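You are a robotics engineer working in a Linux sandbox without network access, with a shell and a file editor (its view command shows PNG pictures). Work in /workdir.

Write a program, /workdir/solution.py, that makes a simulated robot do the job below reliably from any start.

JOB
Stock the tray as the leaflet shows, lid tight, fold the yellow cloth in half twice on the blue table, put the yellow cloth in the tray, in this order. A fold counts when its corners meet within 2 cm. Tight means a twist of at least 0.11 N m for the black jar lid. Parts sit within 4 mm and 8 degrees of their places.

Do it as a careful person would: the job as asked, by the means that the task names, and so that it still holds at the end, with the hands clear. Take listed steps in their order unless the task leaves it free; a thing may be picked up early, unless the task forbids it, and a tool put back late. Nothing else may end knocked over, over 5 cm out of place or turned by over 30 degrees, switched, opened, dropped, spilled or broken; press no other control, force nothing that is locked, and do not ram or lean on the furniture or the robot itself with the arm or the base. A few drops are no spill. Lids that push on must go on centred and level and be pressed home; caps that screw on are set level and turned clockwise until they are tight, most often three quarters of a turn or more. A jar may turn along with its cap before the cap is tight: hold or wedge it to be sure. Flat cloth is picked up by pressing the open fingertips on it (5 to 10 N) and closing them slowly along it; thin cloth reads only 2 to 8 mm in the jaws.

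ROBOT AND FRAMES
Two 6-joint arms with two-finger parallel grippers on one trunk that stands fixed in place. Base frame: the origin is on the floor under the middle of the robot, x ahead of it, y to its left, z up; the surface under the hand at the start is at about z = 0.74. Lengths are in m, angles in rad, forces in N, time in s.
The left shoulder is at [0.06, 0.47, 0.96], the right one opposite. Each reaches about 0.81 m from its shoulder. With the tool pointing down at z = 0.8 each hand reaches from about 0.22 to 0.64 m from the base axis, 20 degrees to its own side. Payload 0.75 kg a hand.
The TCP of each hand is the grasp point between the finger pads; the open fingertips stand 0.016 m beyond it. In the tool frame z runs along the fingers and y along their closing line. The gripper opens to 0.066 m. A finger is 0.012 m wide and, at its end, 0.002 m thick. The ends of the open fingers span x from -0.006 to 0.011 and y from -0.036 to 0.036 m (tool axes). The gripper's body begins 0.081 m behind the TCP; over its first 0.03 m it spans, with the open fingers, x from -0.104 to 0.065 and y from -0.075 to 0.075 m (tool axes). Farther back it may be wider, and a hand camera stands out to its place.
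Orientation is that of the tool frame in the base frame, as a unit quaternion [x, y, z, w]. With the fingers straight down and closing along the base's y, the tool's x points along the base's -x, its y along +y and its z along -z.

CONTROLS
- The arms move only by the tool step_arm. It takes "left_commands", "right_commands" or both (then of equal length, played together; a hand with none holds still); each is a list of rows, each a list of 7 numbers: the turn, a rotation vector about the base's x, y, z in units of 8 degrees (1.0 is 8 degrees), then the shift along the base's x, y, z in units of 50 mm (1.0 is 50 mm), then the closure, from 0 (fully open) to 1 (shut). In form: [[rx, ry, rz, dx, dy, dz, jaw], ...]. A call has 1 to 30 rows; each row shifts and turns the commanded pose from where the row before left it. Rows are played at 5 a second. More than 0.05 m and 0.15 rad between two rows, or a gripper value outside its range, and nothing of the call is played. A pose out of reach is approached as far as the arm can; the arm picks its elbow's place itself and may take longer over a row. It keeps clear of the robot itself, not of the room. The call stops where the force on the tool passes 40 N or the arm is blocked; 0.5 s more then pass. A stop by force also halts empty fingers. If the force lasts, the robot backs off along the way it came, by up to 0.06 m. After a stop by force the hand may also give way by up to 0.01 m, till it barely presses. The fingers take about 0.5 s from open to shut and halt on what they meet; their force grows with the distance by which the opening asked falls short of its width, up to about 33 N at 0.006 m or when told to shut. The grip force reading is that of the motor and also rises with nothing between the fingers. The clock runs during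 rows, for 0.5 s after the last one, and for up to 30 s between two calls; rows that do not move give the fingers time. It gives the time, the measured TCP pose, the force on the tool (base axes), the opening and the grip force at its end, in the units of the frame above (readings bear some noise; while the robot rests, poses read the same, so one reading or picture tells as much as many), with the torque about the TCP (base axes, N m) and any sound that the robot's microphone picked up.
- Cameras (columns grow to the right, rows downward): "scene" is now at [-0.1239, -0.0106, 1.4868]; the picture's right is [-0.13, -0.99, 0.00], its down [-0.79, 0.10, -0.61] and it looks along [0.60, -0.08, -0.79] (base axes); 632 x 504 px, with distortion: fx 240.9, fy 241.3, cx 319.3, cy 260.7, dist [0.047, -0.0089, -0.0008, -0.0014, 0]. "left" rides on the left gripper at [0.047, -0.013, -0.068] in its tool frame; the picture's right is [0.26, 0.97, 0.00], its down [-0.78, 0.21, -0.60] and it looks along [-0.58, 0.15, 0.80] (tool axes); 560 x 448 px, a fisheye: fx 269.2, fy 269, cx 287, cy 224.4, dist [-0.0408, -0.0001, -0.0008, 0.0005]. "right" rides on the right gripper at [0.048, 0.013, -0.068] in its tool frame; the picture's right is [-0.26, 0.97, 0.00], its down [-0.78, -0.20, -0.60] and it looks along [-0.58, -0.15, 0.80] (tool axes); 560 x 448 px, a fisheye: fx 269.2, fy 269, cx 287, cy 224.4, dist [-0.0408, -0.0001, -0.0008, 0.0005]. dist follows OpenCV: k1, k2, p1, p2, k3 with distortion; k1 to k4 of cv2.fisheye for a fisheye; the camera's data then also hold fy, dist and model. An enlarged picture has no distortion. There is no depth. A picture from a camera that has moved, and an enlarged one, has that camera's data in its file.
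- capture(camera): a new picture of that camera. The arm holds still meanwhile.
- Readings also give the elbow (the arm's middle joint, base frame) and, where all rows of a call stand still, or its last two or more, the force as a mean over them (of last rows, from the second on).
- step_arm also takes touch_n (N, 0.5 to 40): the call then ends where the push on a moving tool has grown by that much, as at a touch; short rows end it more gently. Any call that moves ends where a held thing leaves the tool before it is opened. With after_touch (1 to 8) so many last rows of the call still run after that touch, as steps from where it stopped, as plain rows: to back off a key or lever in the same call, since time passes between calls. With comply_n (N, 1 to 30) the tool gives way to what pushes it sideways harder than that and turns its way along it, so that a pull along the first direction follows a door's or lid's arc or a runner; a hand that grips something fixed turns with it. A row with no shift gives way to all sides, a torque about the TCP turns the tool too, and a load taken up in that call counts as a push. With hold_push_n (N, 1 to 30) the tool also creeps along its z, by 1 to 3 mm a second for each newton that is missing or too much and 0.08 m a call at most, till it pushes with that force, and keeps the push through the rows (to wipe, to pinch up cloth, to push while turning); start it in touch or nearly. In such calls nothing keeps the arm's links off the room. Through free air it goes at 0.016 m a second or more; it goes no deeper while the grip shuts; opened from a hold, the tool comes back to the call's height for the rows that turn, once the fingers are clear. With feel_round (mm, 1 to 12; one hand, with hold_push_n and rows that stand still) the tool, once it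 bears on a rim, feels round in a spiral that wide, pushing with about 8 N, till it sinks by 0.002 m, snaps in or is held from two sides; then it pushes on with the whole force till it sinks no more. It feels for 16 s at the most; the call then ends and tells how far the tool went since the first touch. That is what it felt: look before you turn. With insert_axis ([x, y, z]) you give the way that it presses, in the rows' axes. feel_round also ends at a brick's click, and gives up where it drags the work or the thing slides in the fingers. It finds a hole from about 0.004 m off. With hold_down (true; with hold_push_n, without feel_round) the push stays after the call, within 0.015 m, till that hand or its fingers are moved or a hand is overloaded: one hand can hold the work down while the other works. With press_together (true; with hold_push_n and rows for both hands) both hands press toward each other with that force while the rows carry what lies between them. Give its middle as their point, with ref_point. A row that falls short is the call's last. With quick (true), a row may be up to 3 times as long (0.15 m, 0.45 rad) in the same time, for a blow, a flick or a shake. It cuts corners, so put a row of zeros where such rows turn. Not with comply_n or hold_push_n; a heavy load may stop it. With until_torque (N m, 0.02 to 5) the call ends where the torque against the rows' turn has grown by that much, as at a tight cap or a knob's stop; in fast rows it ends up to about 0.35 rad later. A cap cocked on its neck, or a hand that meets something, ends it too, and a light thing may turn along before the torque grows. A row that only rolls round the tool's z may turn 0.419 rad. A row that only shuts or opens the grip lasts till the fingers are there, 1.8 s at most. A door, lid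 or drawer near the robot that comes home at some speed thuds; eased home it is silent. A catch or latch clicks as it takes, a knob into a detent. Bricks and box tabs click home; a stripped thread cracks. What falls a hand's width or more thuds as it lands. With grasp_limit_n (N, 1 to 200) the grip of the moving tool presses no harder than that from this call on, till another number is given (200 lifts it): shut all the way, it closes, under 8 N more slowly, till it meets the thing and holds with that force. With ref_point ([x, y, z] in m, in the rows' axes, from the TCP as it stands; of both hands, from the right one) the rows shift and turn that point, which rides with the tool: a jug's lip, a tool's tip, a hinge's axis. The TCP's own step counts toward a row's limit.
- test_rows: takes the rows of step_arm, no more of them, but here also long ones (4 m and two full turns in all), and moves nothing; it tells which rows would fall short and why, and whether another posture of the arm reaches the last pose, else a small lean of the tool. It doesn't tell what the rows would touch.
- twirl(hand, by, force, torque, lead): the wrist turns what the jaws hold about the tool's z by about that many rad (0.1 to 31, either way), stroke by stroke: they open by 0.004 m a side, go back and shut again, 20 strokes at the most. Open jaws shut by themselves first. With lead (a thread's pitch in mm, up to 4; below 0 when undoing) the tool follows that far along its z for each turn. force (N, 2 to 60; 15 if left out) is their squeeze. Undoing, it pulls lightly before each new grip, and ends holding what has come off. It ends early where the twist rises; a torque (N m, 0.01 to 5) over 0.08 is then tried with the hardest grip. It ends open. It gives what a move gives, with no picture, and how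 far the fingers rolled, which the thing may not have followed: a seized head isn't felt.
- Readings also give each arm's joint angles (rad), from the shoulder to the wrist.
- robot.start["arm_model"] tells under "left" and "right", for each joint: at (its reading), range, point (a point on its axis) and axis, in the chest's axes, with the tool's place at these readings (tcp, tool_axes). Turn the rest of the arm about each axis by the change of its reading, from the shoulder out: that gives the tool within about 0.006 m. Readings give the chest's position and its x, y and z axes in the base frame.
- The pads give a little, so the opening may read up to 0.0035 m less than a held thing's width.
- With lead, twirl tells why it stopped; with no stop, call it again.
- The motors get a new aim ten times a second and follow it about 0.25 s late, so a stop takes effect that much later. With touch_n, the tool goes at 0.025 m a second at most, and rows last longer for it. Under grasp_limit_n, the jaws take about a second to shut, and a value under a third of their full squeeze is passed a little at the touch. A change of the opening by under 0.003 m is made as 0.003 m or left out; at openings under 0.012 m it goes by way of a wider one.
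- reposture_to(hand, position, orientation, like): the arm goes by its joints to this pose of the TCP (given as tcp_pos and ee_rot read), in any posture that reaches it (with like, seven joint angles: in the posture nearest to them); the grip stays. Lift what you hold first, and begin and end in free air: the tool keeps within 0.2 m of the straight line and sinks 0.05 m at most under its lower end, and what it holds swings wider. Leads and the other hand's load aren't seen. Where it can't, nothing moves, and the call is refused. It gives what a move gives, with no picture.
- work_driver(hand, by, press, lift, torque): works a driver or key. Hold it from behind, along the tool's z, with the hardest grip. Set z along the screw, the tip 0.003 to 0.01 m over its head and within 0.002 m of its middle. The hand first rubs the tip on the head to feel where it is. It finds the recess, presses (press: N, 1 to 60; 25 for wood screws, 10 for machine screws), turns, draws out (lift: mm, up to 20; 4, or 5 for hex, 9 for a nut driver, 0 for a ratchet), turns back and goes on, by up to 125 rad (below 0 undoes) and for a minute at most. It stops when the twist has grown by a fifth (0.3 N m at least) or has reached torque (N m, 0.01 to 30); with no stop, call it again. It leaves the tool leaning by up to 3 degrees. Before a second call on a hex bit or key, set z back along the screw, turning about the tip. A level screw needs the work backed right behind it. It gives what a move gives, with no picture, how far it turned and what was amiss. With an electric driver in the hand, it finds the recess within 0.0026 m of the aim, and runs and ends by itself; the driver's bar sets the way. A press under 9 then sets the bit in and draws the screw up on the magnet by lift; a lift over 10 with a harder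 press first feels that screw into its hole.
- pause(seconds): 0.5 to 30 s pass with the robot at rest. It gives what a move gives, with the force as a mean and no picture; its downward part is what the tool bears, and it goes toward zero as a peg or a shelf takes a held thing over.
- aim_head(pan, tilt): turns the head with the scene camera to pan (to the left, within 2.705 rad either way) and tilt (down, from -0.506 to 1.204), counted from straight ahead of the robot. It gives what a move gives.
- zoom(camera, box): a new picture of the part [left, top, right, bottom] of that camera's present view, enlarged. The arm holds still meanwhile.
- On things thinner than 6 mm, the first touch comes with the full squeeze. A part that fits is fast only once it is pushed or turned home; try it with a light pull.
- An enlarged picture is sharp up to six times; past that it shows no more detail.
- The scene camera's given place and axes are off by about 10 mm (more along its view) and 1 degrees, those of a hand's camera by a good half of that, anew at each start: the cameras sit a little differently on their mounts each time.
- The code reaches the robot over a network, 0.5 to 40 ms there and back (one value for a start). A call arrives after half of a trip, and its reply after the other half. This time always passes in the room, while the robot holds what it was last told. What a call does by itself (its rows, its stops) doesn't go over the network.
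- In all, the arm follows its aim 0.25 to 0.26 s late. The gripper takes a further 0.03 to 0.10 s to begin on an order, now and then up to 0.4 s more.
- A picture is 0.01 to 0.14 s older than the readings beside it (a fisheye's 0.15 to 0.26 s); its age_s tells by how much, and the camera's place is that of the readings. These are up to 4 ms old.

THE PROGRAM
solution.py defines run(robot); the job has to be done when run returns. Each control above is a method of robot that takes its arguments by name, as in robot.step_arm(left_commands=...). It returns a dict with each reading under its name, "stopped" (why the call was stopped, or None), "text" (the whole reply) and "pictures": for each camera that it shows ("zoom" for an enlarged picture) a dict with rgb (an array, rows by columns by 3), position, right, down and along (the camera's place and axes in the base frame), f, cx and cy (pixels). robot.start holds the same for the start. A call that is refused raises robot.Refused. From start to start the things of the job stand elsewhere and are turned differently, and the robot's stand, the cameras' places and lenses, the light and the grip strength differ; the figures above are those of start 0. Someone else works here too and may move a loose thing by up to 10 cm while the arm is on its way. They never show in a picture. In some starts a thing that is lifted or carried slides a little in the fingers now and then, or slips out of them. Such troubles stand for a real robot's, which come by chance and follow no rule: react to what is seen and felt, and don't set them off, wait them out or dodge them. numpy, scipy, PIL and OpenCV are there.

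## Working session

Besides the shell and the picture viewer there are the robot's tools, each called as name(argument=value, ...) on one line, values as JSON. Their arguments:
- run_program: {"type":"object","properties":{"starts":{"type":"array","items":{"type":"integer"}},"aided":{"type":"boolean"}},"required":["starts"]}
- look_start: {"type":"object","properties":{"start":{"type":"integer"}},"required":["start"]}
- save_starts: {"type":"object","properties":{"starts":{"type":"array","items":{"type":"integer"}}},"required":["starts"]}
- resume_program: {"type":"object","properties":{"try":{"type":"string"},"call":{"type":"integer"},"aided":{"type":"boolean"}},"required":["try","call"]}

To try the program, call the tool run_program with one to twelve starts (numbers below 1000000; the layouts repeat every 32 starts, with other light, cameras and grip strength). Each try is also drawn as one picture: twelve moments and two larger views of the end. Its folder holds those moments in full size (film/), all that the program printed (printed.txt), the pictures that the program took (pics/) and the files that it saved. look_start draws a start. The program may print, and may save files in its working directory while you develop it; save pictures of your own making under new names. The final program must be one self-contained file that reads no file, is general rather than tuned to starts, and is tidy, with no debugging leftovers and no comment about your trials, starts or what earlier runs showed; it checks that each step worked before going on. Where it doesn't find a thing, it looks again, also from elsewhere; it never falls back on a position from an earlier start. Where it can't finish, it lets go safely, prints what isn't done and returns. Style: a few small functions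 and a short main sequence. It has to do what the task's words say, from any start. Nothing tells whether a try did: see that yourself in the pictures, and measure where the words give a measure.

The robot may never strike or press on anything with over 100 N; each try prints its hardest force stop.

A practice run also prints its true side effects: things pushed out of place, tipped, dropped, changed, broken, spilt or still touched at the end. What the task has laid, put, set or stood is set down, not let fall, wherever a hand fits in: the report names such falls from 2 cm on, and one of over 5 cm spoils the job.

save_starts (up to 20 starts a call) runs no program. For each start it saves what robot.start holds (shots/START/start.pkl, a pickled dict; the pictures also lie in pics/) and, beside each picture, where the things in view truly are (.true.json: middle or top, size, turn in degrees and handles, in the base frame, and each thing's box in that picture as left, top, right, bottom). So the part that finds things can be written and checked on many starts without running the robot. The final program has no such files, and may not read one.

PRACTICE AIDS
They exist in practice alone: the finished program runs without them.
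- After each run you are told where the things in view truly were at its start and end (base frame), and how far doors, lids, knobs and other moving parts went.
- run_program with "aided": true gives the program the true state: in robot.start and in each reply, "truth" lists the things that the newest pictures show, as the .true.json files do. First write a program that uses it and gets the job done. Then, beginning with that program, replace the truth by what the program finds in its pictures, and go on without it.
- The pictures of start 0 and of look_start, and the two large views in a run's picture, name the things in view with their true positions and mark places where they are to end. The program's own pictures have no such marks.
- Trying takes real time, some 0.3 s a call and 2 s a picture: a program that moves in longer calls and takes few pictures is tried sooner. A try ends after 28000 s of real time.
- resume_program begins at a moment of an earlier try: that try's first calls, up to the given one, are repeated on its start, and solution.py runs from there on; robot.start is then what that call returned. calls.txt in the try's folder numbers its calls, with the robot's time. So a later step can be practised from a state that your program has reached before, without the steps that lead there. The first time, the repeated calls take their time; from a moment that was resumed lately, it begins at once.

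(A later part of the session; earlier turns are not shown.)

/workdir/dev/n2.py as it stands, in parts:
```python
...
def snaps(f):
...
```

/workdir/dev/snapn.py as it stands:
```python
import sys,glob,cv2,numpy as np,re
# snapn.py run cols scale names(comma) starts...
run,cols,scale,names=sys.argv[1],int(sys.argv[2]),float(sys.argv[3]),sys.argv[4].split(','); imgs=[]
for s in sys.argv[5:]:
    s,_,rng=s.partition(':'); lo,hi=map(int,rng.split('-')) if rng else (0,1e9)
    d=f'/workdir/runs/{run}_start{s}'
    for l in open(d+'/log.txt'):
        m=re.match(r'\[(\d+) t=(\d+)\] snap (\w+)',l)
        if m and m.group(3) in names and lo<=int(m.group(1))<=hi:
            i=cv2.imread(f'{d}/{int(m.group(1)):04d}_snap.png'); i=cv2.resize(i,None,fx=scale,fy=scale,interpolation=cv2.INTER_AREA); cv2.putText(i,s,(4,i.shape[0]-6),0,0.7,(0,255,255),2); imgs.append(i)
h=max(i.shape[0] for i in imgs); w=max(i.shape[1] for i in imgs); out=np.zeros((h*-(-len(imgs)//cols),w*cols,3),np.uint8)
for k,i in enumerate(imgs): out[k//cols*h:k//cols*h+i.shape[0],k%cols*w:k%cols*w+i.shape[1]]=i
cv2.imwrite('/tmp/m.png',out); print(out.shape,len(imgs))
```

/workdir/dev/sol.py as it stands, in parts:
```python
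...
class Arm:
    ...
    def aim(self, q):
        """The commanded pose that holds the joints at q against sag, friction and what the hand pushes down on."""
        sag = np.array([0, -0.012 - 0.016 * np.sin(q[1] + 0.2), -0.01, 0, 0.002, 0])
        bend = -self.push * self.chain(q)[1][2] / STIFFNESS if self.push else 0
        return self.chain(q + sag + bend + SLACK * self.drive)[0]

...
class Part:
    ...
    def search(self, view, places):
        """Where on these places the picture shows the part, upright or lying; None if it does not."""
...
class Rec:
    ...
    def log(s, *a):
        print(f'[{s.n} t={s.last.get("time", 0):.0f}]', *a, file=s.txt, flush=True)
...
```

View /tmp/m.png

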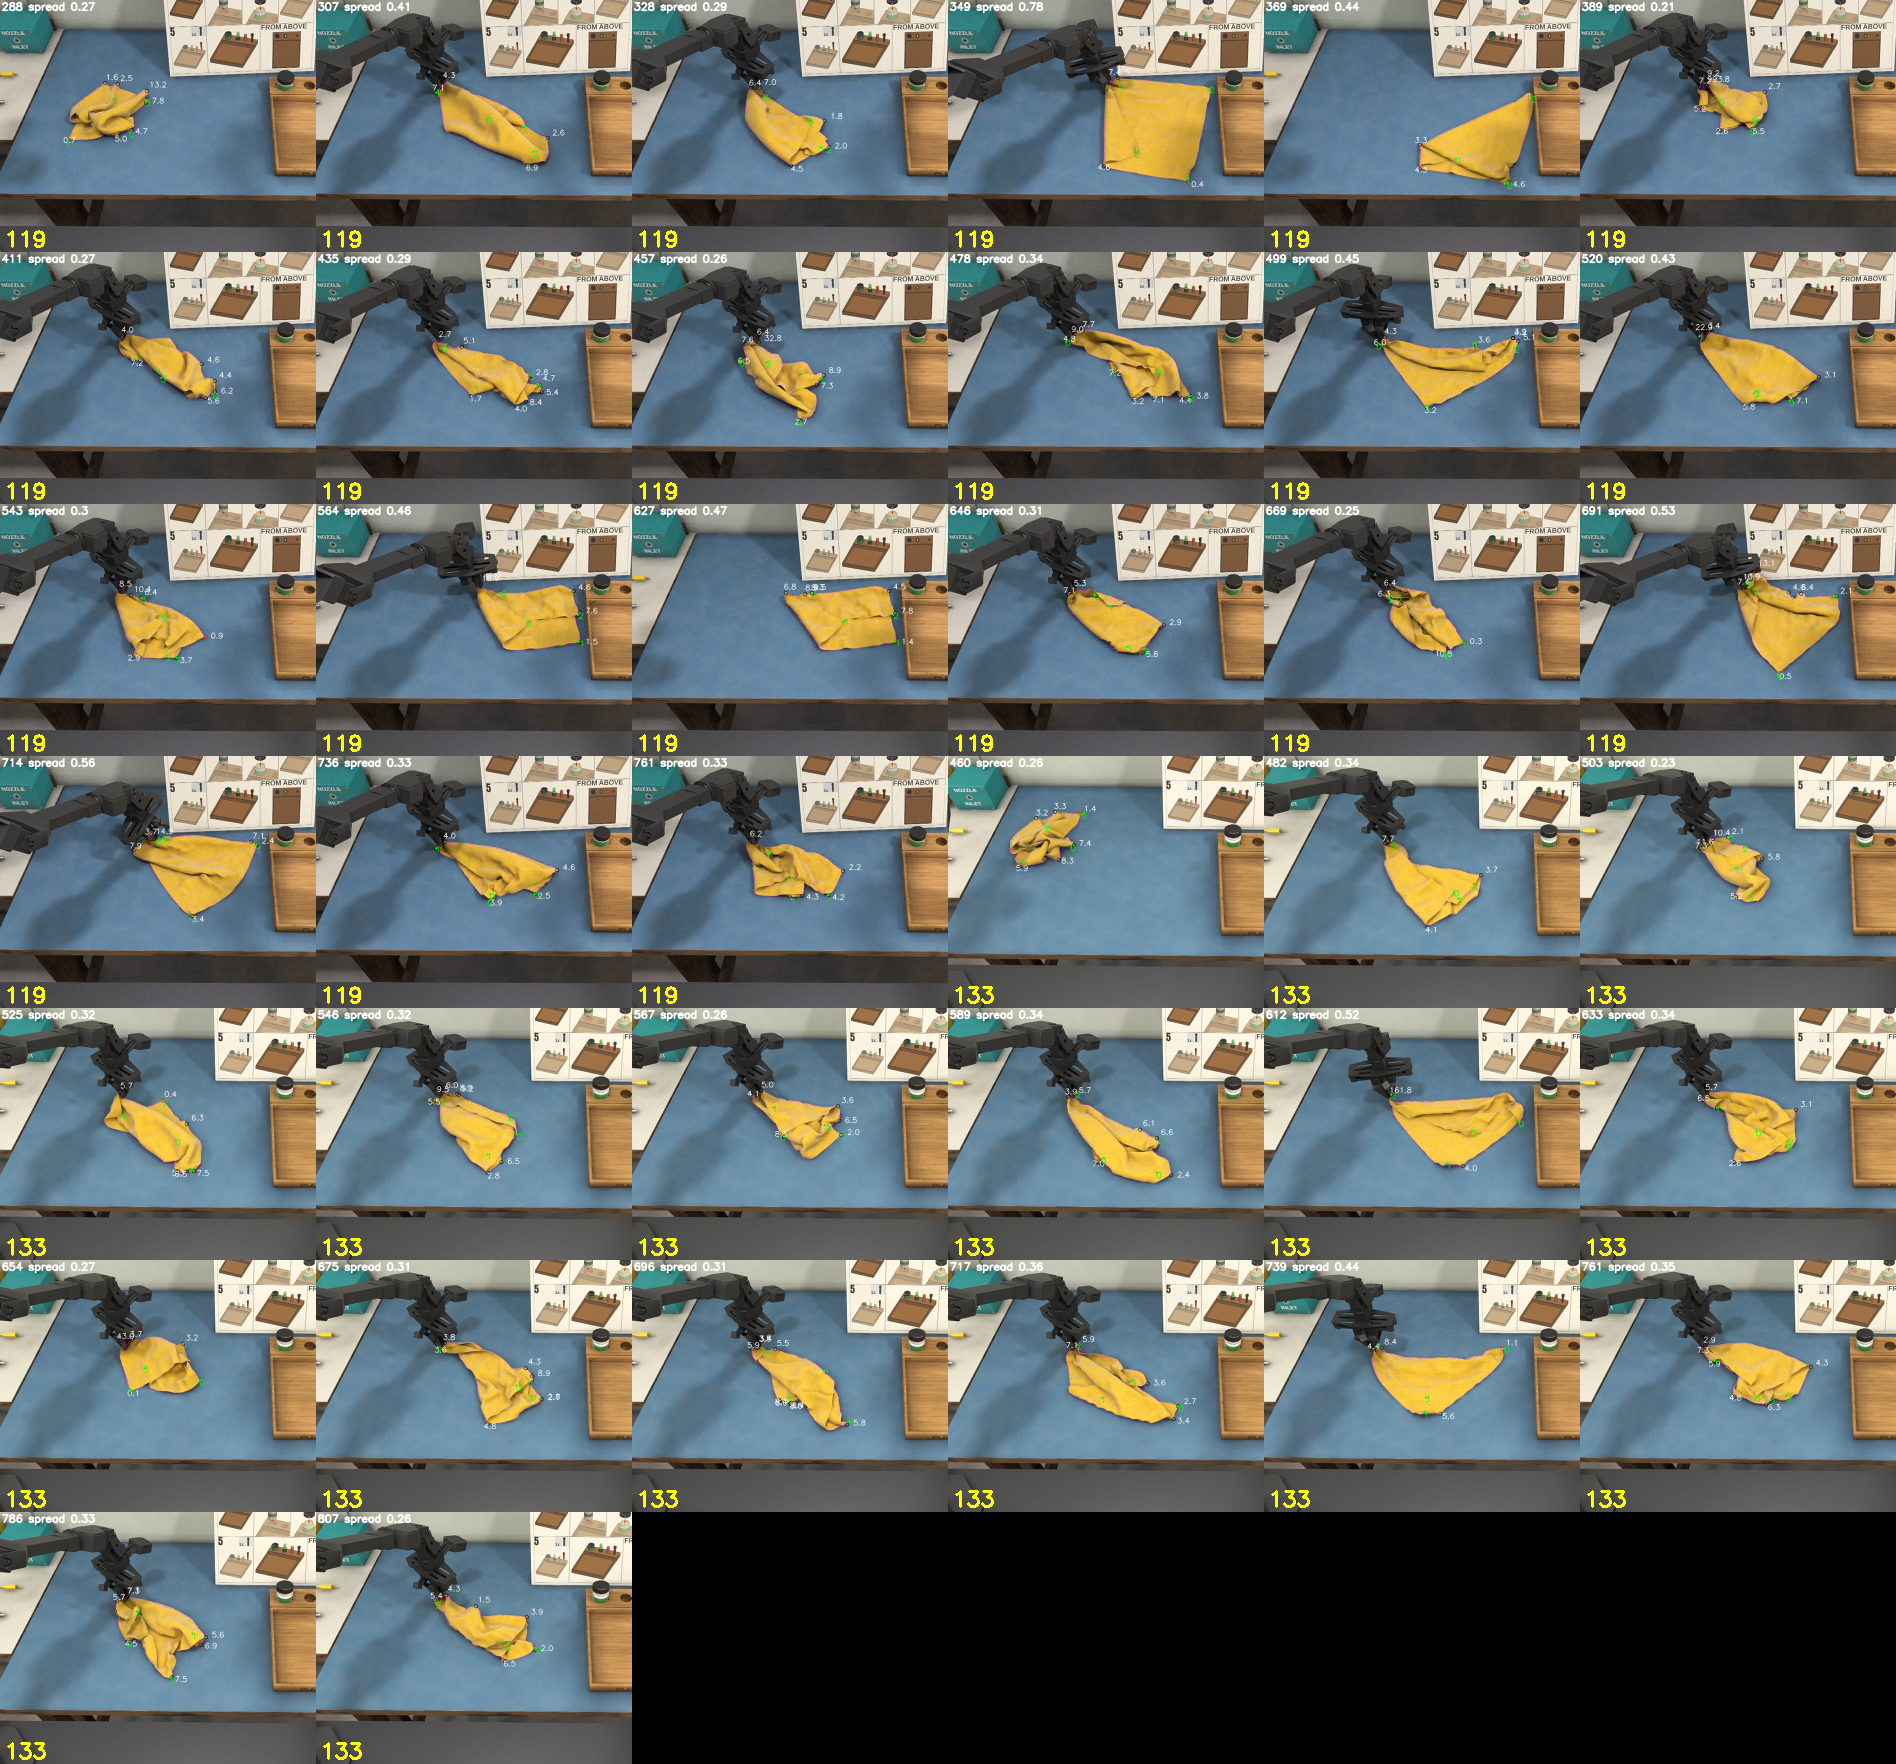

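```bash
cd /workdir && for s in 119 133; do echo == $s; grep -v "\] move\|\] press\|\] sweep\|\] off\|\] take\|\] search" runs/042_start$s/log.txt | sed -n '/snap spread/,$p' | sed -E 's/\(\[\[.*\]\], ([0-9.]+)\)/open \1/; s/\[([0-9]+, ){5}[0-9]+\]//; s/array//g; s/ truth.*//' | cut -c1-170 | head -95; done
```

```text
== 119
[288 t=347] snap spread open 0.27  []
[288 t=347] step 0.27 end 0.155 0.009 -164
[288 t=347] chord
[292 t=352] spot left [0.4649 0.3928 0.742 ] [ 0. -3.  0.] 0.5
[303 t=363] pinch left [0.4649 0.3898 0.742 ] 84 [-0.   -0.04 -1.  ] width 0.0018 0 tips [0.4639 0.3659 0.7487]
[307 t=374] snap spread open 0.41  [('left', ([0.612, 0.276, 0.762]), 0.0021)]
[307 t=374] step 0.4 end 0.316 0.032 154
[307 t=374] chord
[313 t=386] spot left [0.3784 0.0023 0.742 ] [-2. -6.  0.] 1.2
[324 t=397] pinch left [ 0.3764 -0.0037  0.742 ] 166 [ 0.04 -0.01 -1.  ] width 0.0024 0 tips [ 0.4038 -0.0047  0.7465]
[328 t=408] snap spread open 0.29  [('left', ([0.61 , 0.276, 0.763]), 0.0024)]
[328 t=408] step 0.3 end 0.119 0.009 -146
[328 t=408] chord 10.0 {'right': ([0.44, 0.08])} 1 2.0
[331 t=415] spot right [0.4415 0.0768 0.742 ] [3. 4. 0.] 0.8
[343 t=427] pinch right [0.4445 0.0808 0.742 ] -49 [ 0.43  0.41 -0.81] width 0.0018 0 tips [0.4261 0.1042 0.7473]
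[343 t=427] apart 0.252 47
[349 t=443] snap spread open 0.78  [('left', ([0.63 , 0.184, 0.76 ]), 0.0021)]
[349 t=443] step 0.78 end 0.213 0.01 169
[349 t=443] chord 10.8 {'left': ([0.66, 0.19])} 3 3
[353 t=451] spot left [0.6618 0.1923 0.742 ] [ -2. -19.   0.] 2.9
[365 t=463] pinch left [0.6598 0.1733 0.742 ] 37 [ 0.33 -0.49 -0.81] width 0.0021 0 tips [0.641  0.1517 0.7464]
[369 t=473] snap spread open 0.44  []
[369 t=473] step 0.43 end 0.223 0.01 169
[369 t=473] chord
[373 t=479] spot left [0.4416 0.1648 0.742 ] [-3. -4.  0.] 0.8
[385 t=496] pinch left [0.4386 0.1608 0.742 ] 14 [-0.04 -0.01 -1.  ] width 0.0072 0 tips [0.4132 0.1522 0.7406]
[389 t=506] snap spread open 0.21  [('left', ([0.611, 0.278, 0.765]), 0.0072)]
[389 t=506] step 0.22 end 0.111 0.022 -176
[389 t=506] chord
[395 t=517] spot left [0.495  0.2217 0.742 ] [-1. -3.  0.] 0.6
[407 t=529] pinch left [0.494  0.2187 0.742 ] 96 [ 0.   -0.04 -1.  ] width 0.0024 0 tips [0.4988 0.1912 0.7503]
[411 t=539] snap spread open 0.27  [('left', ([0.609, 0.278, 0.769]), 0.0024)]
[411 t=539] step 0.27 end 0.076 0.018 -140
[411 t=539] chord
[417 t=550] spot left [0.4417 0.0419 0.742 ] [ 0. -4.  0.] 1.0
[431 t=563] pinch left [0.4417 0.0379 0.742 ] -105 [ 0.18 -0.01 -0.98] width 0.0015 0 tips [0.4515 0.0586 0.7491]
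[435 t=574] snap spread open 0.29  [('left', ([0.609, 0.274, 0.764]), 0.0015)]
[435 t=574] step 0.3 end 0.083 0.01 -140
[435 t=574] chord
[441 t=586] spot left [0.4139 0.0564 0.742 ] [-5. -4.  0.] 1.5
[453 t=598] pinch left [0.4089 0.0524 0.742 ] 155 [ 0.04 -0.02 -1.  ] width 0.0024 0 tips [0.4337 0.0429 0.7485]
[457 t=610] snap spread open 0.26  [('left', ([0.607, 0.273, 0.763]), 0.0021)]
[457 t=610] step 0.26 end 0.055 0.016 -156
[457 t=610] chord
[463 t=620] spot left [0.3725 0.1307 0.742 ] [-2. -2.  0.] 1.6
[474 t=636] pinch left [0.3705 0.1287 0.742 ] -167 [ 0.04  0.01 -1.  ] width 0.0015 0 tips [0.3941 0.134  0.7461]
[478 t=646] snap spread open 0.34  [('left', ([0.61 , 0.276, 0.771]), 0.0015)]
[478 t=646] step 0.38 end 0.147 0.01 -175
[478 t=646] chord 6.9 {'right': ([0.44, 0.03])} 1 3
[481 t=653] spot right [0.438 0.033 0.742] [ -4. -30.   0.] 2.4
[493 t=665] pinch right [0.434 0.003 0.742] -176 [ 0.    0.47 -0.88] width 0.0021 0 tips [0.4613 0.0043 0.7478]
[493 t=665] apart 0.31 29
[499 t=682] snap spread open 0.45  [('left', ([0.603, 0.295, 0.763]), 0.0015)]
[499 t=682] step 0.48 end 0.309 0.038 -145
[499 t=682] chord
[505 t=692] spot left [0.41   0.1446 0.742 ] [-1. -3.  0.] 0.7
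[516 t=708] pinch left [0.409  0.1416 0.742 ] -143 [ 0.03  0.02 -1.  ] width 0.0021 0 tips [0.4323 0.1585 0.7442]
[520 t=718] snap spread open 0.43  [('left', ([0.609, 0.277, 0.765]), 0.0021)]
[520 t=718] step 0.46 end 0.199 0.029 -152
[520 t=718] chord
[526 t=730] spot left [ 0.4911 -0.0224  0.742 ] [ 1. -5.  0.] 1.0
[539 t=743] pinch left [ 0.4921 -0.0274  0.742 ] -135 [ 0.36 -0.31 -0.88] width 0.0024 0 tips [ 0.5165 -0.0045  0.7469]
[543 t=753] snap spread open 0.3  [('left', ([0.609, 0.276, 0.762]), 0.0024)]
[543 t=753] step 0.31 end 0.168 0.03 -144
[543 t=753] chord 8.3 {'right': ([0.48, 0.06])} 1 0.9
[546 t=760] spot right [0.484  0.0596 0.742 ] [1. 1. 0.] 0.8
[558 t=772] pinch right [0.485  0.0606 0.742 ] -57 [ 0.48  0.34 -0.81] width 0.0024 0 tips [0.4714 0.086  0.7467]
[558 t=772] apart 0.235 36
[564 t=787] snap spread open 0.46  [('left', ([0.634, 0.171, 0.761]), 0.0024)]
[564 t=787] step 0.48 end 0.204 0.014 -172
[564 t=787] chord
[570 t=798] spot left [0.6484 0.1917 0.742 ] [ 4. -7.  0.] 2.7
[584 t=813] pinch left [0.6524 0.1847 0.742 ] 59 [ 0.38 -0.27 -0.88] width 0.0 0 tips [0.6482 0.174  0.7487]
[588 t=818] spot left [0.6493 0.1796 0.742 ] [-14.  12.   0.] 2.3
[602 t=833] pinch left [0.6353 0.1916 0.742 ] 59 [ 0.38 -0.27 -0.88] width 0.0 1 tips [0.636  0.1853 0.7505]
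[606 t=837] spot left [0.6323 0.1864 0.742 ] [-2. 10.  0.] 2.8
[620 t=855] pinch left [0.6303 0.1964 0.742 ] 59 [ 0.38 -0.27 -0.88] width 0.0 2 tips [0.6181 0.1706 0.7505]
[621 t=858] trouble the cloth could not be picked up
[622 t=858] snap trouble open 0.47  []
[627 t=866] snap spread open 0.47  []
[627 t=866] step 0.49 end 0.207 0.015 -172
[627 t=866] chord
[631 t=872] spot left [0.4325 0.08   0.742 ] [ 0. -1.  0.] 0.7
[642 t=884] pinch left [0.4325 0.079  0.742 ] -155 [ 0.04  0.02 -1.  ] width 0.0021 0 tips [0.4588 0.0948 0.7476]
[646 t=894] snap spread open 0.31  [('left', ([0.609, 0.275, 0.764]), 0.0021)]
[646 t=894] step 0.32 end 0.292 0.032 140
[646 t=894] chord
[652 t=905] spot left [0.4353 0.0733 0.742 ] [-3. -1.  0.] 0.8
[665 t=918] pinch left [0.4323 0.0723 0.742 ] -88 [-0.    0.04 -1.  ] width 0.0021 0 tips [0.4348 0.0952 0.7487]
[669 t=928] snap spread open 0.25  [('left', ([0.609, 0.278, 0.77 ]), 0.0018)]
[669 t=928] step 0.28 end 0.105 0.027 -150
[669 t=928] chord 9.3 {'right': ([0.47, 0.07])} 1 0.3
[672 t=935] spot right [0.4665 0.0716 0.742 ] [2. 0. 0.] 0.7
[685 t=952] pinch right [0.4685 0.0716 0.742 ] -60 [ 0.49  0.32 -0.81] width 0.0018 0 tips [0.4541 0.0975 0.7476]
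[685 t=952] apart 0.239 41
== 133
[460 t=528] snap spread open 0.26  []
[460 t=528] step 0.27 end 0.15 0.036 -160
[460 t=528] chord
[464 t=535] spot left [0.7    0.3555 0.742 ] [-3. -4.  0.] 0.7
[478 t=548] pinch left [0.697  0.3515 0.742 ] -83 [ 0.46  0.1  -0.88] width 0.0022 0 tips [0.6992 0.3834 0.7472]
[482 t=560] snap spread open 0.34  [('left', ([0.56 , 0.331, 0.767]), 0.0022)]
[482 t=560] step 0.34 end 0.181 0.027 -140
[482 t=560] chord
[488 t=571] spot left [0.3232 0.1855 0.742 ] [ 0. -2.  0.] 0.9
[499 t=582] pinch left [0.3232 0.1835 0.742 ] -138 [ 0.03  0.03 -1.  ] width 0.0025 0 tips [0.3458 0.1989 0.7499]
[503 t=592] snap spread open 0.23  [('left', ([0.559, 0.332, 0.764]), 0.0022)]
[503 t=592] step 0.23 end 0.075 0.015 -175
[503 t=592] chord
[509 t=604] spot left [0.5215 0.1838 0.742 ] [-12. -10.   0.] 1.5
[521 t=616] pinch left [0.5095 0.1738 0.742 ] -143 [ 0.03  0.02 -1.  ] width 0.0018 0 tips [0.5317 0.1904 0.7467]
[525 t=626] snap spread open 0.32  [('left', ([0.559, 0.333, 0.764]), 0.0018)]
[525 t=626] step 0.33 end 0.31 0.014 147
[525 t=626] chord
[531 t=638] spot left [0.3515 0.116  0.742 ] [ 1. -2.  0.] 0.8
[542 t=654] pinch left [0.3525 0.114  0.742 ] -83 [-0.01  0.04 -1.  ] width 0.0029 0 tips [0.3515 0.137  0.7404]
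[546 t=664] snap spread open 0.32  [('left', ([0.559, 0.334, 0.762]), 0.0029)]
[546 t=664] step 0.31 end 0.08 0.026 -173
[546 t=664] chord
[552 t=674] spot left [0.3405 0.1705 0.742 ] [ 1. -1.  0.] 0.5
[563 t=686] pinch left [0.3415 0.1695 0.742 ] -131 [ 0.03  0.03 -1.  ] width 0.0022 0 tips [0.3591 0.1859 0.7474]
[567 t=696] snap spread open 0.26  [('left', ([0.558, 0.33 , 0.766]), 0.0022)]
[567 t=696] step 0.28 end 0.108 0.011 -142
[567 t=696] chord
[573 t=708] spot left [0.4386 0.1046 0.742 ] [ 1. -1.  0.] 0.7
[585 t=720] pinch left [0.4396 0.1036 0.742 ] -132 [ 0.03  0.03 -1.  ] width 0.0018 0 tips [0.4604 0.1212 0.7479]
[589 t=730] snap spread open 0.34  [('left', ([0.561, 0.331, 0.761]), 0.0014)]
[589 t=730] step 0.33 end 0.099 0.032 -146
[589 t=730] chord 6.2 {'right': ([0.31, 0.14])} 1 3
[592 t=738] spot right [0.314 0.14  0.742] [1. 2. 0.] 0.4
[606 t=756] pinch right [0.315 0.142 0.742] 166 [ 0.14  0.45 -0.88] width 0.0022 0 tips [0.3443 0.1407 0.7481]
[606 t=756] apart 0.289 49
[612 t=774] snap spread open 0.52  [('left', ([0.552, 0.326, 0.761]), 0.0014)]
[612 t=774] step 0.54 end 0.277 0.029 -140
[612 t=774] chord
[618 t=785] spot left [0.3641 0.1072 0.742 ] [ 0. -1.  0.] 1.5
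[629 t=796] pinch left [0.3641 0.1062 0.742 ] -94 [ 0.    0.04 -1.  ] width 0.0018 0 tips [0.3665 0.1306 0.7403]
[633 t=807] snap spread open 0.34  [('left', ([0.562, 0.332, 0.762]), 0.0014)]
[633 t=807] step 0.36 end 0.157 0.016 -156
[633 t=807] chord
[639 t=817] spot left [0.3738 0.2259 0.742 ] [ 0. -3.  0.] 1.1
[650 t=828] pinch left [0.3738 0.2229 0.742 ] 91 [ 0.   -0.04 -1.  ] width 0.0022 0 tips [0.3748 0.1996 0.7477]
[654 t=839] snap spread open 0.27  [('left', ([0.559, 0.329, 0.763]), 0.0022)]
[654 t=839] step 0.32 end 0.108 0.032 -144
[654 t=839] chord
[660 t=850] spot left [0.4366 0.2891 0.742 ] [ 1. -2.  0.] 0.9
[671 t=866] pinch left [0.4376 0.2871 0.742 ] -157 [ 0.04  0.02 -1.  ] width 0.0018 0 tips [0.4617 0.2979 0.7474]
[675 t=876] snap spread open 0.31  [('left', ([0.56 , 0.332, 0.763]), 0.0018)]
[675 t=876] step 0.32 end 0.141 0.014 -144
[675 t=876] chord
[681 t=888] spot left [0.4022 0.0618 0.742 ] [-2. -2.  0.] 0.6
[692 t=899] pinch left [0.4002 0.0598 0.742 ] -139 [ 0.03  0.03 -1.  ] width 0.0029 0 tips [0.4176 0.0734 0.7467]
[696 t=909] snap spread open 0.31  [('left', ([0.56 , 0.329, 0.763]), 0.0029)]
[696 t=909] step 0.31 end 0.064 0.018 -158
[696 t=909] chord
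[702 t=921] spot left [0.3303 0.0874 0.742 ] [ 0. -2.  0.] 1.0
[713 t=932] pinch left [0.3303 0.0854 0.742 ] -137 [ 0.03  0.03 -1.  ] width 0.0029 0 tips [0.3489 0.1004 0.7468]
[717 t=942] snap spread open 0.36  [('left', ([0.559, 0.33 , 0.763]), 0.0029)]
[717 t=942] step 0.37 end 0.31 0.036 156
[717 t=942] chord 10.9 {'right': ([0.39, 0.05])} 1 2.7
[720 t=948] spot right [0.3932 0.0514 0.742 ] [-1. -1.  0.] 1.0
[733 t=966] pinch right [0.3922 0.0504 0.742 ] -16 [ 0.06  0.34 -0.94] width 0.0025 0 tips [0.3714 0.0601 0.7472]
[733 t=966] apart 0.329 35
[739 t=982] snap spread open 0.44  [('left', ([0.553, 0.367, 0.763]), 0.0029)]
[739 t=982] step 0.46 end 0.28 0.037 140
[739 t=982] chord
[745 t=993] spot left [0.3755 0.1629 0.742 ] [ 0. -1.  0.] 1.4
[757 t=1005] pinch left [0.3755 0.1619 0.742 ] -89 [-0.    0.04 -1.  ] width 0.0014 0 tips [0.3749 0.1857 0.7417]
[761 t=1015] snap spread open 0.35  [('left', ([0.562, 0.332, 0.764]), 0.0014)]
[761 t=1015] step 0.37 end 0.151 0.032 160
[761 t=1015] chord
[767 t=1027] spot left [0.5066 0.0494 0.742 ] [ 0. -2.  0.] 0.6
[782 t=1041] pinch left [0.5066 0.0474 0.742 ] -124 [ 0.31 -0.16 -0.94] width 0.0018 0 tips [0.5271 0.068  0.7491]
[786 t=1052] snap spread open 0.33  [('left', ([0.558, 0.329, 0.764]), 0.0018)]
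[786 t=1052] step 0.34 end 0.047 0.018 -154
[786 t=1052] chord
[792 t=1062] spot left [0.3448 0.1794 0.742 ] [ 0. -2.  0.] 0.8
[803 t=1078] pinch left [0.3448 0.1774 0.742 ] -115 [ 0.02  0.04 -1.  ] width 0.0025 0 tips [0.3545 0.2006 0.7405]
[807 t=1088] snap spread open 0.26  [('left', ([0.56 , 0.332, 0.769]), 0.0025)]
[807 t=1088] step 0.27 end 0.088 0.013 -144
[807 t=1088] chord
[813 t=1101] spot left [0.4062 0.079  0.742 ] [ 1. -1.  0.] 1.3
[825 t=1117] pinch left [0.4072 0.078  0.742 ] -154 [ 0.04  0.02 -1.  ] width 0.0018 0 tips [0.4318 0.0899 0.748 ]
```

```bash
cd /workdir && cat > dev/walk.py <<'EOF'
import re,sys,glob,numpy as np
rows=[]
for run in sys.argv[1:]:
  for f in sorted(glob.glob(f'runs/{run}_start*/log.txt')):
    seq=[]; cur=None
    for l in open(f):
        m=re.search(r'\[(\d+) t=(\d+)\] snap spread \((\[\[.*?\]\]), ([0-9.]+)\) \[.*?\] (.*)',l)
        if m:
            cur=dict(n=int(m[1]),t=int(m[2]),c=np.array(eval(m[3])),open=float(m[4]),held=[np.array(eval(v)) for s,v in re.findall(r"\('(\w+)', array\((\[.*?\])\)",m[5])],act='shake',cost=0,p=[],run=f.split('/')[1]); seq.append(cur)
        elif cur is None: continue
        elif m:=re.search(r'\] step (\S+)',l): cur['share']=float(m[1])
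        elif m:=re.search(r'\] chord (\S+) (\{.*\}) (\S+) (\S+)',l):
            cur['cost']=float(m[1]); cur['act']='both' if 'left' in m[2] and 'right' in m[2] else 'right' if 'right' in m[2] else 'fetch'; cur['d']=(float(m[3]),float(m[4]))
        elif m:=re.search(r'\] pinch (\w+) \[(.*?)\].*width (\S+)',l):
            p=np.array([float(v) for v in m[2].split()]); d=np.linalg.norm(cur['c'][:,:2]-p[:2],axis=1); cur['p'].append((m[1][0],int(d.argmin()),round(d.min()*1000),float(m[3])))
        elif 'snap lay' in l: cur['act']='EDGE'; cur=None
    for i,s in enumerate(seq):
        s['next']=seq[i+1] if i+1<len(seq) else None
        k=[j for j in range(i,len(seq)) if seq[j]['act']=='EDGE']; s['togo']=k[0]-i if k else None
    rows+=seq
    if __name__=='__main__': print(f.split('/')[1].ljust(13),' '.join(f"{int(s['open']*100)}{dict(shake='s',both='B',right='R',fetch='F',EDGE='!')[s['act']]}{round(s['cost']) or ''}" for s in seq))
if __name__=='__main__':
  for act in('shake','fetch','right','both'):
    for lo,hi in((0,.36),(.36,.6),(.6,1.1)):
      for c0,c1 in (((0,7),(7,9),(9,12)) if act in('right','both') else ((0,99),)):
        S=[s for s in rows if s['act']==act and lo<=s['open']<hi and c0<=s['cost']<c1 and s['next']]
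        if S: print(act,lo,hi,'cost',c0,c1,'n',len(S),'next open',np.round(np.mean([s['next']['open'] for s in S]),2),'edge next',sum(s['next']['act']=='EDGE' for s in S),'togo',np.round(np.mean([s['togo'] if s['togo'] is not None else 10 for s in S]),1))
EOF
python3 dev/walk.py 039 040 041 042
```

```text
039_start66   28s 34s 37s 31s 38s 61!
039_start67   28s 41s 33s 60s 31s 40s 76!
039_start69   26s 39s 97! 25s 30s 33s 28s 30s 34s 44s
039_start72   30s 32s 38s 32s 41s
039_start75   
039_start76   28s 41s 46s 69!
039_start79   
039_start82   28s 47s 56!
039_start83   30s 42s 49s 28s 32s 39s 45s 49s 83!
039_start85   28s 45s 52s 95!
039_start87   27s 40s 56s 30s 46s 49s 24s 27s 44s 34s 67s 38s 35s 56s 80s 25s
039_start91   32s 30s 54s 88!
040_start100  
040_start101  
040_start102  
040_start103  
040_start104  
040_start105  
040_start106  
040_start115  
040_start118  
040_start119  
040_start96   
040_start97   
041_start128  28s 34R11 49R6 70B8 88!
041_start129  28s 36R7 85R4 85R4 84!
041_start130  28s 40R7 47R6 83B5 94!
041_start132  31s 34R7 38R8 36R7 79!
041_start133  
041_start134  31s 31R9 67s 30R9 44F7 59s 30s 28R11 69R5 69B10 84!
041_start135  26s 28R10 85R8 90!
041_start136  
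041_start137  32s 42R7 50R7 70s 37R4 34R8 73R4 82B6 86!
041_start141  28s 35R8 48R6 90!
041_start142  
041_start151  
042_start115  30s 59R4 63B5 85!
042_start118  30s 42R4 52F8 50B8 62s 32R9 56R6 88F8 51B8 83!
042_start119  27s 41s 28R10 78F11 44s 21s 27s 28s 26s 34R7 45s 43s 30R8 46s 47s 31s 25R9 53R7 56s 33s 33s
042_start128  28s 33s 28R9 50R6 77!
042_start129  28s 35R10 43R7 97!
042_start130  28s 45R6 53R5 95!
042_start132  31s 34R8 73B7 79R4 73s 25s 38R4 46R10 46R10 46s 30R8 48R10 57R8 34s 26R10 66!
042_start133  26s 34s 23s 32s 32s 26s 34R6 52s 34s 27s 31s 31s 36R11 44s 35s 33s 26s
042_start134  31s 35R9 56R6 92!
042_start135  26s 38R6 97!
042_start136  30s 44s 61R6 66F6 61!
042_start142  28s 40R5 61R5 96!
shake 0 0.36 cost 0 99 n 71 next open 0.37 edge next 0 togo 7.1
shake 0.36 0.6 cost 0 99 n 36 next open 0.48 edge next 8 togo 6.2
shake 0.6 1.1 cost 0 99 n 7 next open 0.31 edge next 0 togo 7.4
fetch 0.36 0.6 cost 0 99 n 2 next open 0.54 edge next 0 togo 6.5
fetch 0.6 1.1 cost 0 99 n 3 next open 0.52 edge next 1 togo 4.3
right 0 0.36 cost 0 7 n 3 next open 0.45 edge next 0 togo 7.7
right 0 0.36 cost 7 9 n 7 next open 0.58 edge next 0 togo 6.4
right 0 0.36 cost 9 12 n 10 next open 0.6 edge next 1 togo 4.4
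right 0.36 0.6 cost 0 7 n 18 next open 0.7 edge next 5 togo 3.2
right 0.36 0.6 cost 7 9 n 5 next open 0.6 edge next 2 togo 3.4
right 0.36 0.6 cost 9 12 n 4 next open 0.48 edge next 0 togo 7.2
right 0.6 1.1 cost 0 7 n 7 next open 0.79 edge next 2 togo 3.1
right 0.6 1.1 cost 7 9 n 1 next open 0.9 edge next 1 togo 1.0
both 0.36 0.6 cost 7 9 n 2 next open 0.72 edge next 1 togo 3.5
both 0.6 1.1 cost 0 7 n 3 next open 0.88 edge next 3 togo 1.0
both 0.6 1.1 cost 7 9 n 2 next open 0.84 edge next 1 togo 7.0
both 0.6 1.1 cost 9 12 n 1 next open 0.84 edge next 1 togo 1.0
```

```bash
cd /workdir && grep -h "trailing 2" runs/039_*/log.txt runs/041_*/log.txt | cut -c1-120; python3 dev/snapn.py 041 6 0.5 turned,gathered,lay,held,fold2,end 132 135 137
```

```text
[686 t=880] trailing 2 0.158 0.005 -174 [-0.217 -0.011  0.104] [ 0.2918 -0.0445  0.744 ]
[645 t=875] trailing 2 0.156 0.002 -176 [-0.238 -0.011  0.106] [ 0.2729 -0.0384  0.744 ]
[587 t=702] trailing 2 0.15 0.039 -174 [-0.239  0.009  0.106] [0.2722 0.0495 0.744 ]
[608 t=740] trailing 2 0.158 0.002 179 [-0.237  0.004  0.105] [ 0.2686 -0.0094  0.744 ]
[522 t=666] trailing 2 0.157 0.003 -176 [-0.238 -0.015  0.107] [ 0.2702 -0.0445  0.744 ]
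[723 t=951] trailing 2 0.203 0.012 171 [-0.239 -0.044  0.104] [0.2623 0.0114 0.744 ]
[480 t=590] trailing 2 0.157 0.006 -177 [-0.237 -0.008  0.106] [ 0.2706 -0.0281  0.744 ]
[515 t=653] trailing 2 0.157 0.002 176 [-0.24   0.005  0.105] [0.264  0.0094 0.744 ]
[639 t=776] trailing 2 0.166 0.022 -176 [-0.01  0.  ] [ 0.2738 -0.0158  0.744 ]
[571 t=705] trailing 2 0.157 0.002 -176 [0.015 0.021] [ 0.2988 -0.0272  0.744 ]
[705 t=856] trailing 2 0.158 0.008 -173 [-0.006  0.006] [ 0.2809 -0.041   0.744 ]
[504 t=620] trailing 2 0.156 0.004 -172 [0.017 0.03 ] [ 0.3077 -0.0533  0.744 ]
[703 t=940] trailing 2 0.157 0.007 -170 [0.002 0.02 ] [ 0.2966 -0.0607  0.744 ]
[574 t=701] trailing 2 0.157 0.004 -172 [0.012 0.028] [ 0.3031 -0.0518  0.744 ]
[663 t=870] trailing 2 0.157 0.003 -177 [0.006 0.008] [ 0.2889 -0.0233  0.744 ]
[526 t=659] trailing 2 0.155 0.008 177 [0.009 0.007] [0.2887 0.0079 0.744 ]
(1008, 1896, 3) 24
```

View /tmp/m.png

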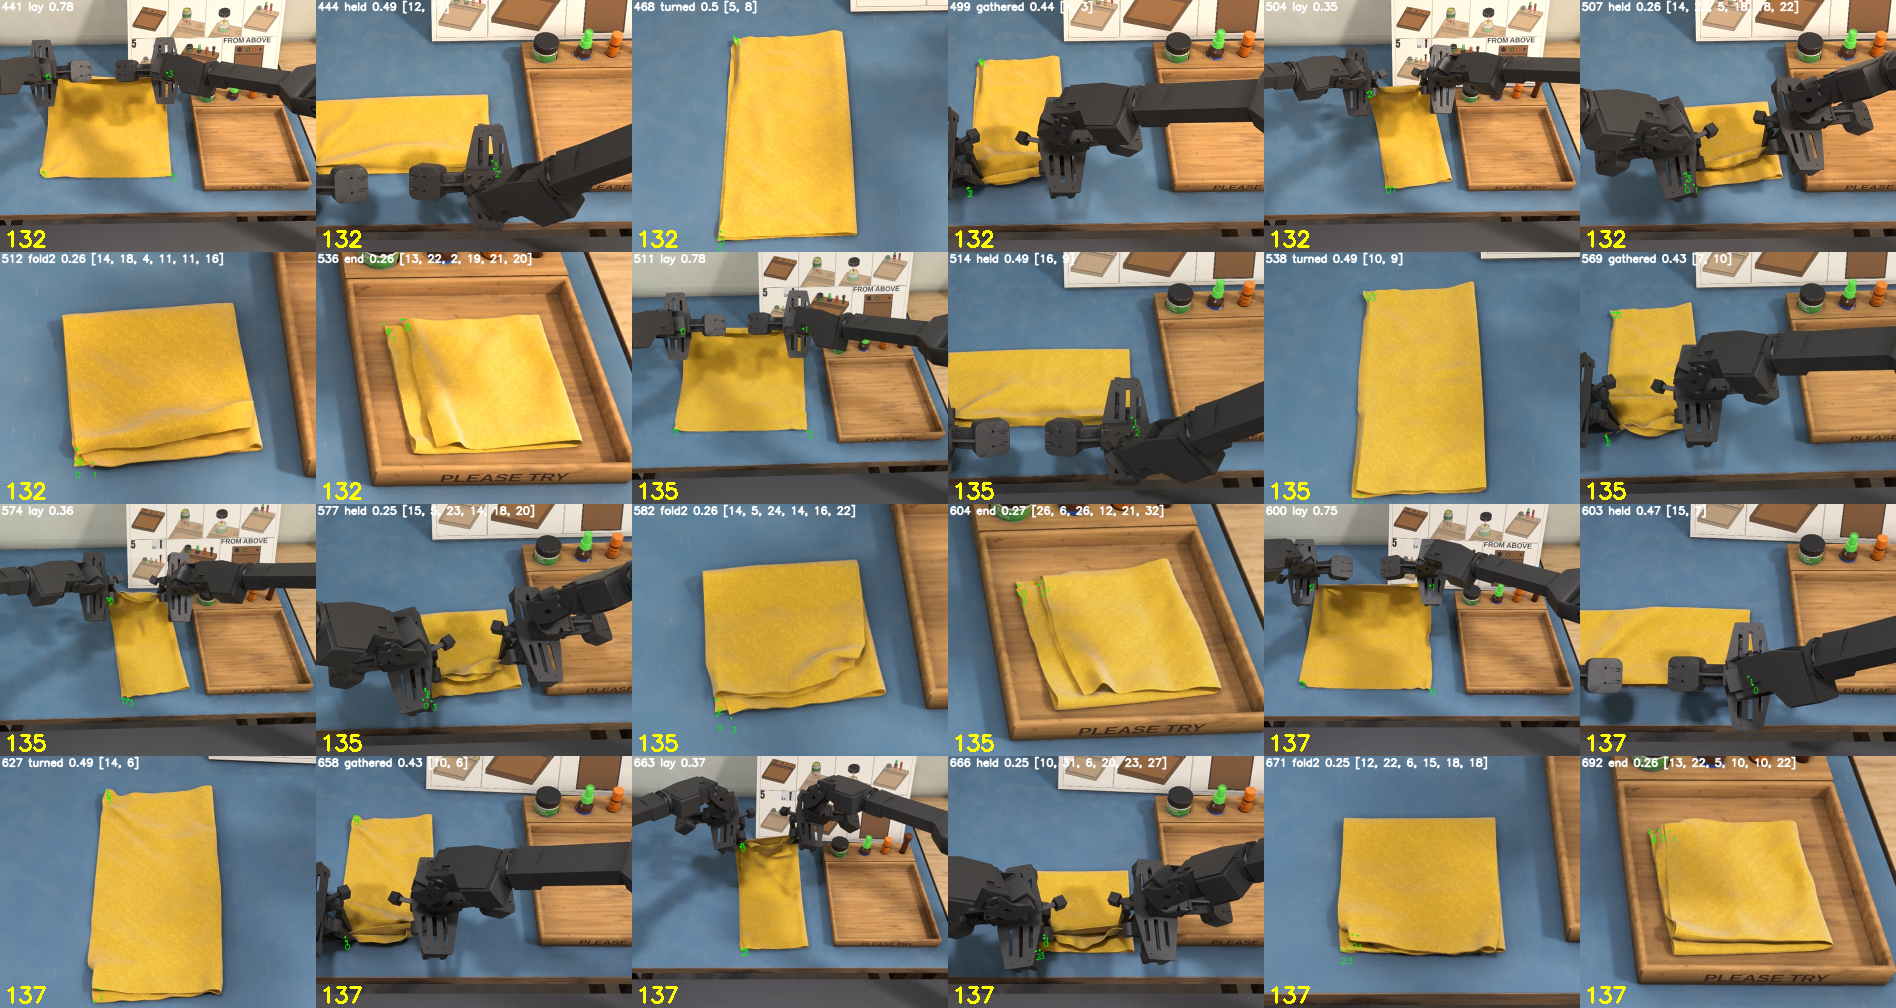

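```bash
cd /workdir && cat > dev/f2.py <<'EOF'
from n2 import *
v=lambda x:('%4d%4d%4d'%tuple(np.round(x)))
print('            base bottom/top at lay (rel. aim corner)  base move | tipL-aim    | moving-tipL held (low, top)  | release move            | final')
for run in sys.argv[1:]:
  for f in sorted(glob.glob(f'runs/{run}_start*/log.txt')):
    S=snaps(f); N=[s[0] for s in S]
    if 'fold2' not in N: continue
    last=lambda n,b=None:S[max(i for i,x in enumerate(N[:b]) if x==n)]
    t=last('turned')[1]; k1=max(i for i,x in enumerate(N) if x=='fold1')
    lay=last('lay',k1)[1]; m=set(np.argsort(lay[:,0])[2:]); near=set(np.argsort(t[:,0])[:2]); A={0,1,2,3}
    o=[(m-near).pop(),(A-m-near).pop(),(near-m).pop(),(m&near).pop()]
    L=[l for l in open(f) if '] trailing 2' in l][-1]; g=re.search(r'trailing 2 (\S+) (\S+) (\S+) \[.*\] \[(.*)\]',L); w=float(g[1])*1000; a=np.radians(float(g[3])+180); mid=np.array([float(x) for x in g[4].split()])*1000
    R=np.array([[np.cos(a),-np.sin(a),0],[np.sin(a),np.cos(a),0],[0,0,1]]); aim=mid+R[:,1]*w/2; aim[2]=740
    T=lambda p:(p-aim)@R
    l2=T(last('lay')[1][o]); h=T(last('held')[1][o]); tip=T(last('held')[2]['left']); c=T(last('fold2')[1][o])
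    ga=last('gathered'); gg=(ga[1][o]-ga[2]['left']); tt=t[o]
    W=re.findall(r'pinch (?:left|right).*?width (\S+)',open(f).read())
    print(f.split('/')[1][:3],f.split('start')[1][:3].strip('/').ljust(3),v(l2[0]),v(l2[1]),v((c[:2]-l2[:2]).mean(0)),'|',v(tip),'| pinched',v(gg[2]),v(gg[3]),'| held',v(h[2]-tip),v(h[3]-tip),'|',v(c[2]-h[2]),v(c[3]-h[3]),'|',v(c[2]),v(c[3]),W[-3:-1])
EOF
python3 dev/f2.py 039 041
```

```text
            base bottom/top at lay (rel. aim corner)  base move | tipL-aim    | moving-tipL held (low, top)  | release move            | final
039 66     4  -4   1    2  -2   7   10   3  -1 |   16 -33  18 | pinched   -5  17   6   -3  34  24 | held   -4  14  10    1  30  29 |  -22  -3 -17  -33  -3 -28 |  -10 -21  11  -16  -5  19 ['0.0029', '0.0038']
039 67    -2   1   2   -1  -6  16    2   7  -2 |   16 -36  18 | pinched  -15  27   4  -11  35   3 | held   -6  29   6   -2  35   3 |  -11   2  -9   -8   1  -4 |   -1  -4  15    7   0  17 ['0.0028', '0.0028']
039 76     4  -1   1    6 -11   4   -1   2  -1 |   18 -30  20 | pinched  -11  14  -3   -5  37  10 | held   -7  16  -2    4  36  17 |  -11   5  -8  -19  -3  -8 |   -1 -10  10    3   2  29 ['0.0028', '0.0077']
039 82     0  -1   1    4 -11  17    7   4  -2 |   17 -33  19 | pinched  -13  15  -9   -7  24   0 | held  -11  20  -3   -5  23   5 |   -5  -2   2  -10  -3  -3 |    1 -15  18    1 -13  21 ['0.0023', '0.0039']
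039 85     4   1   6    0  -7   9   -1   1  -4 |   19 -32  19 | pinched  -17  26   5    3  30  11 | held  -14  24   9    5  29  15 |  -14   2 -20  -30  -6  -9 |   -9  -7   8   -7 -10  25 ['0.0026', '0.0022']
039 91     6   1   1    7 -11  11    0   1   0 |   18 -35  17 | pinched  -12  19   2  -16  25   4 | held   -5  22  -3  -12  24   8 |    2   2   3   -5   5  -7 |   15 -11  17    1  -6  18 ['0.0035', '0.0081']
041 128   24   2  11    2 -27   1    0   3  -3 |    5 -26  17 | pinched  -13  24   3    1  28  16 | held   -3  28   3   -1  24  21 |   -1   3 -19   -9  -4 -12 |    1   5   1   -5  -7  26 ['0.0026', '0.0061']
041 129    5   3   1   13 -13  15    0   2  -2 |   29 -26  17 | pinched  -17  29  -8  -18  28  -5 | held   -3  30 -13  -13  25  -8 |   -3   5   2    1  12   4 |   23   9   6   16  11  13 ['0.0038', '0.0042']
041 130   11   2   1    2 -12   2   -1   0   0 |    9 -27  17 | pinched   -6  28   2   -1  32   4 | held   -3  28  -1    1  34   3 |   -5   3  -8   -8   0  -8 |    1   3   8    2   7  12 ['0.0022', '0.0041']
041 132    9   2   2    9 -12   4    3   1  -2 |   32 -27  16 | pinched   -6  26  -7   -8  27  -5 | held   -1  26  -9   -4  25  -5 |   -7   0  -1   -8   1  -2 |   23   0   6   20  -1   9 ['0.0046', '0.0038']
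041 134   13  -2   1    5 -11  18    5   3  -3 |   17 -26  14 | pinched   -6  23   2   -5  27  -2 | held   -5  23   2   -2  29   1 |   -4  -2  -2   -7  -3   0 |    7  -5  14    8   0  15 ['0.0026', '0.0032']
041 135    2   1   3   -4 -12   4    1   1   0 |   27 -26  16 | pinched   -9  22  -8  -10  22  -1 | held   -8  22 -10  -12  23  -7 |   -1   3  -2    1   4  -1 |   19  -1   4   16   1   8 ['0.0022', '0.0034']
041 137    4  -2   3    6  -8   4   -2   3   0 |   22 -26  16 | pinched   -7  15  -6   -5  15   4 | held   -3  13  -1   -3  11   9 |   -2   3  -7   -8  -1  -9 |   17 -10   8   10 -16  16 ['0.0034', '0.0047']
041 141    8  -5  11    2 -26  12    0   4  -2 |   25 -27  16 | pinched  -10  16   3    4  23  13 | held   -8  18   2    6  20  16 |   -4   6 -13  -17  10  -9 |   12  -4   5   14   3  23 ['0.0025', '0.0076']
```

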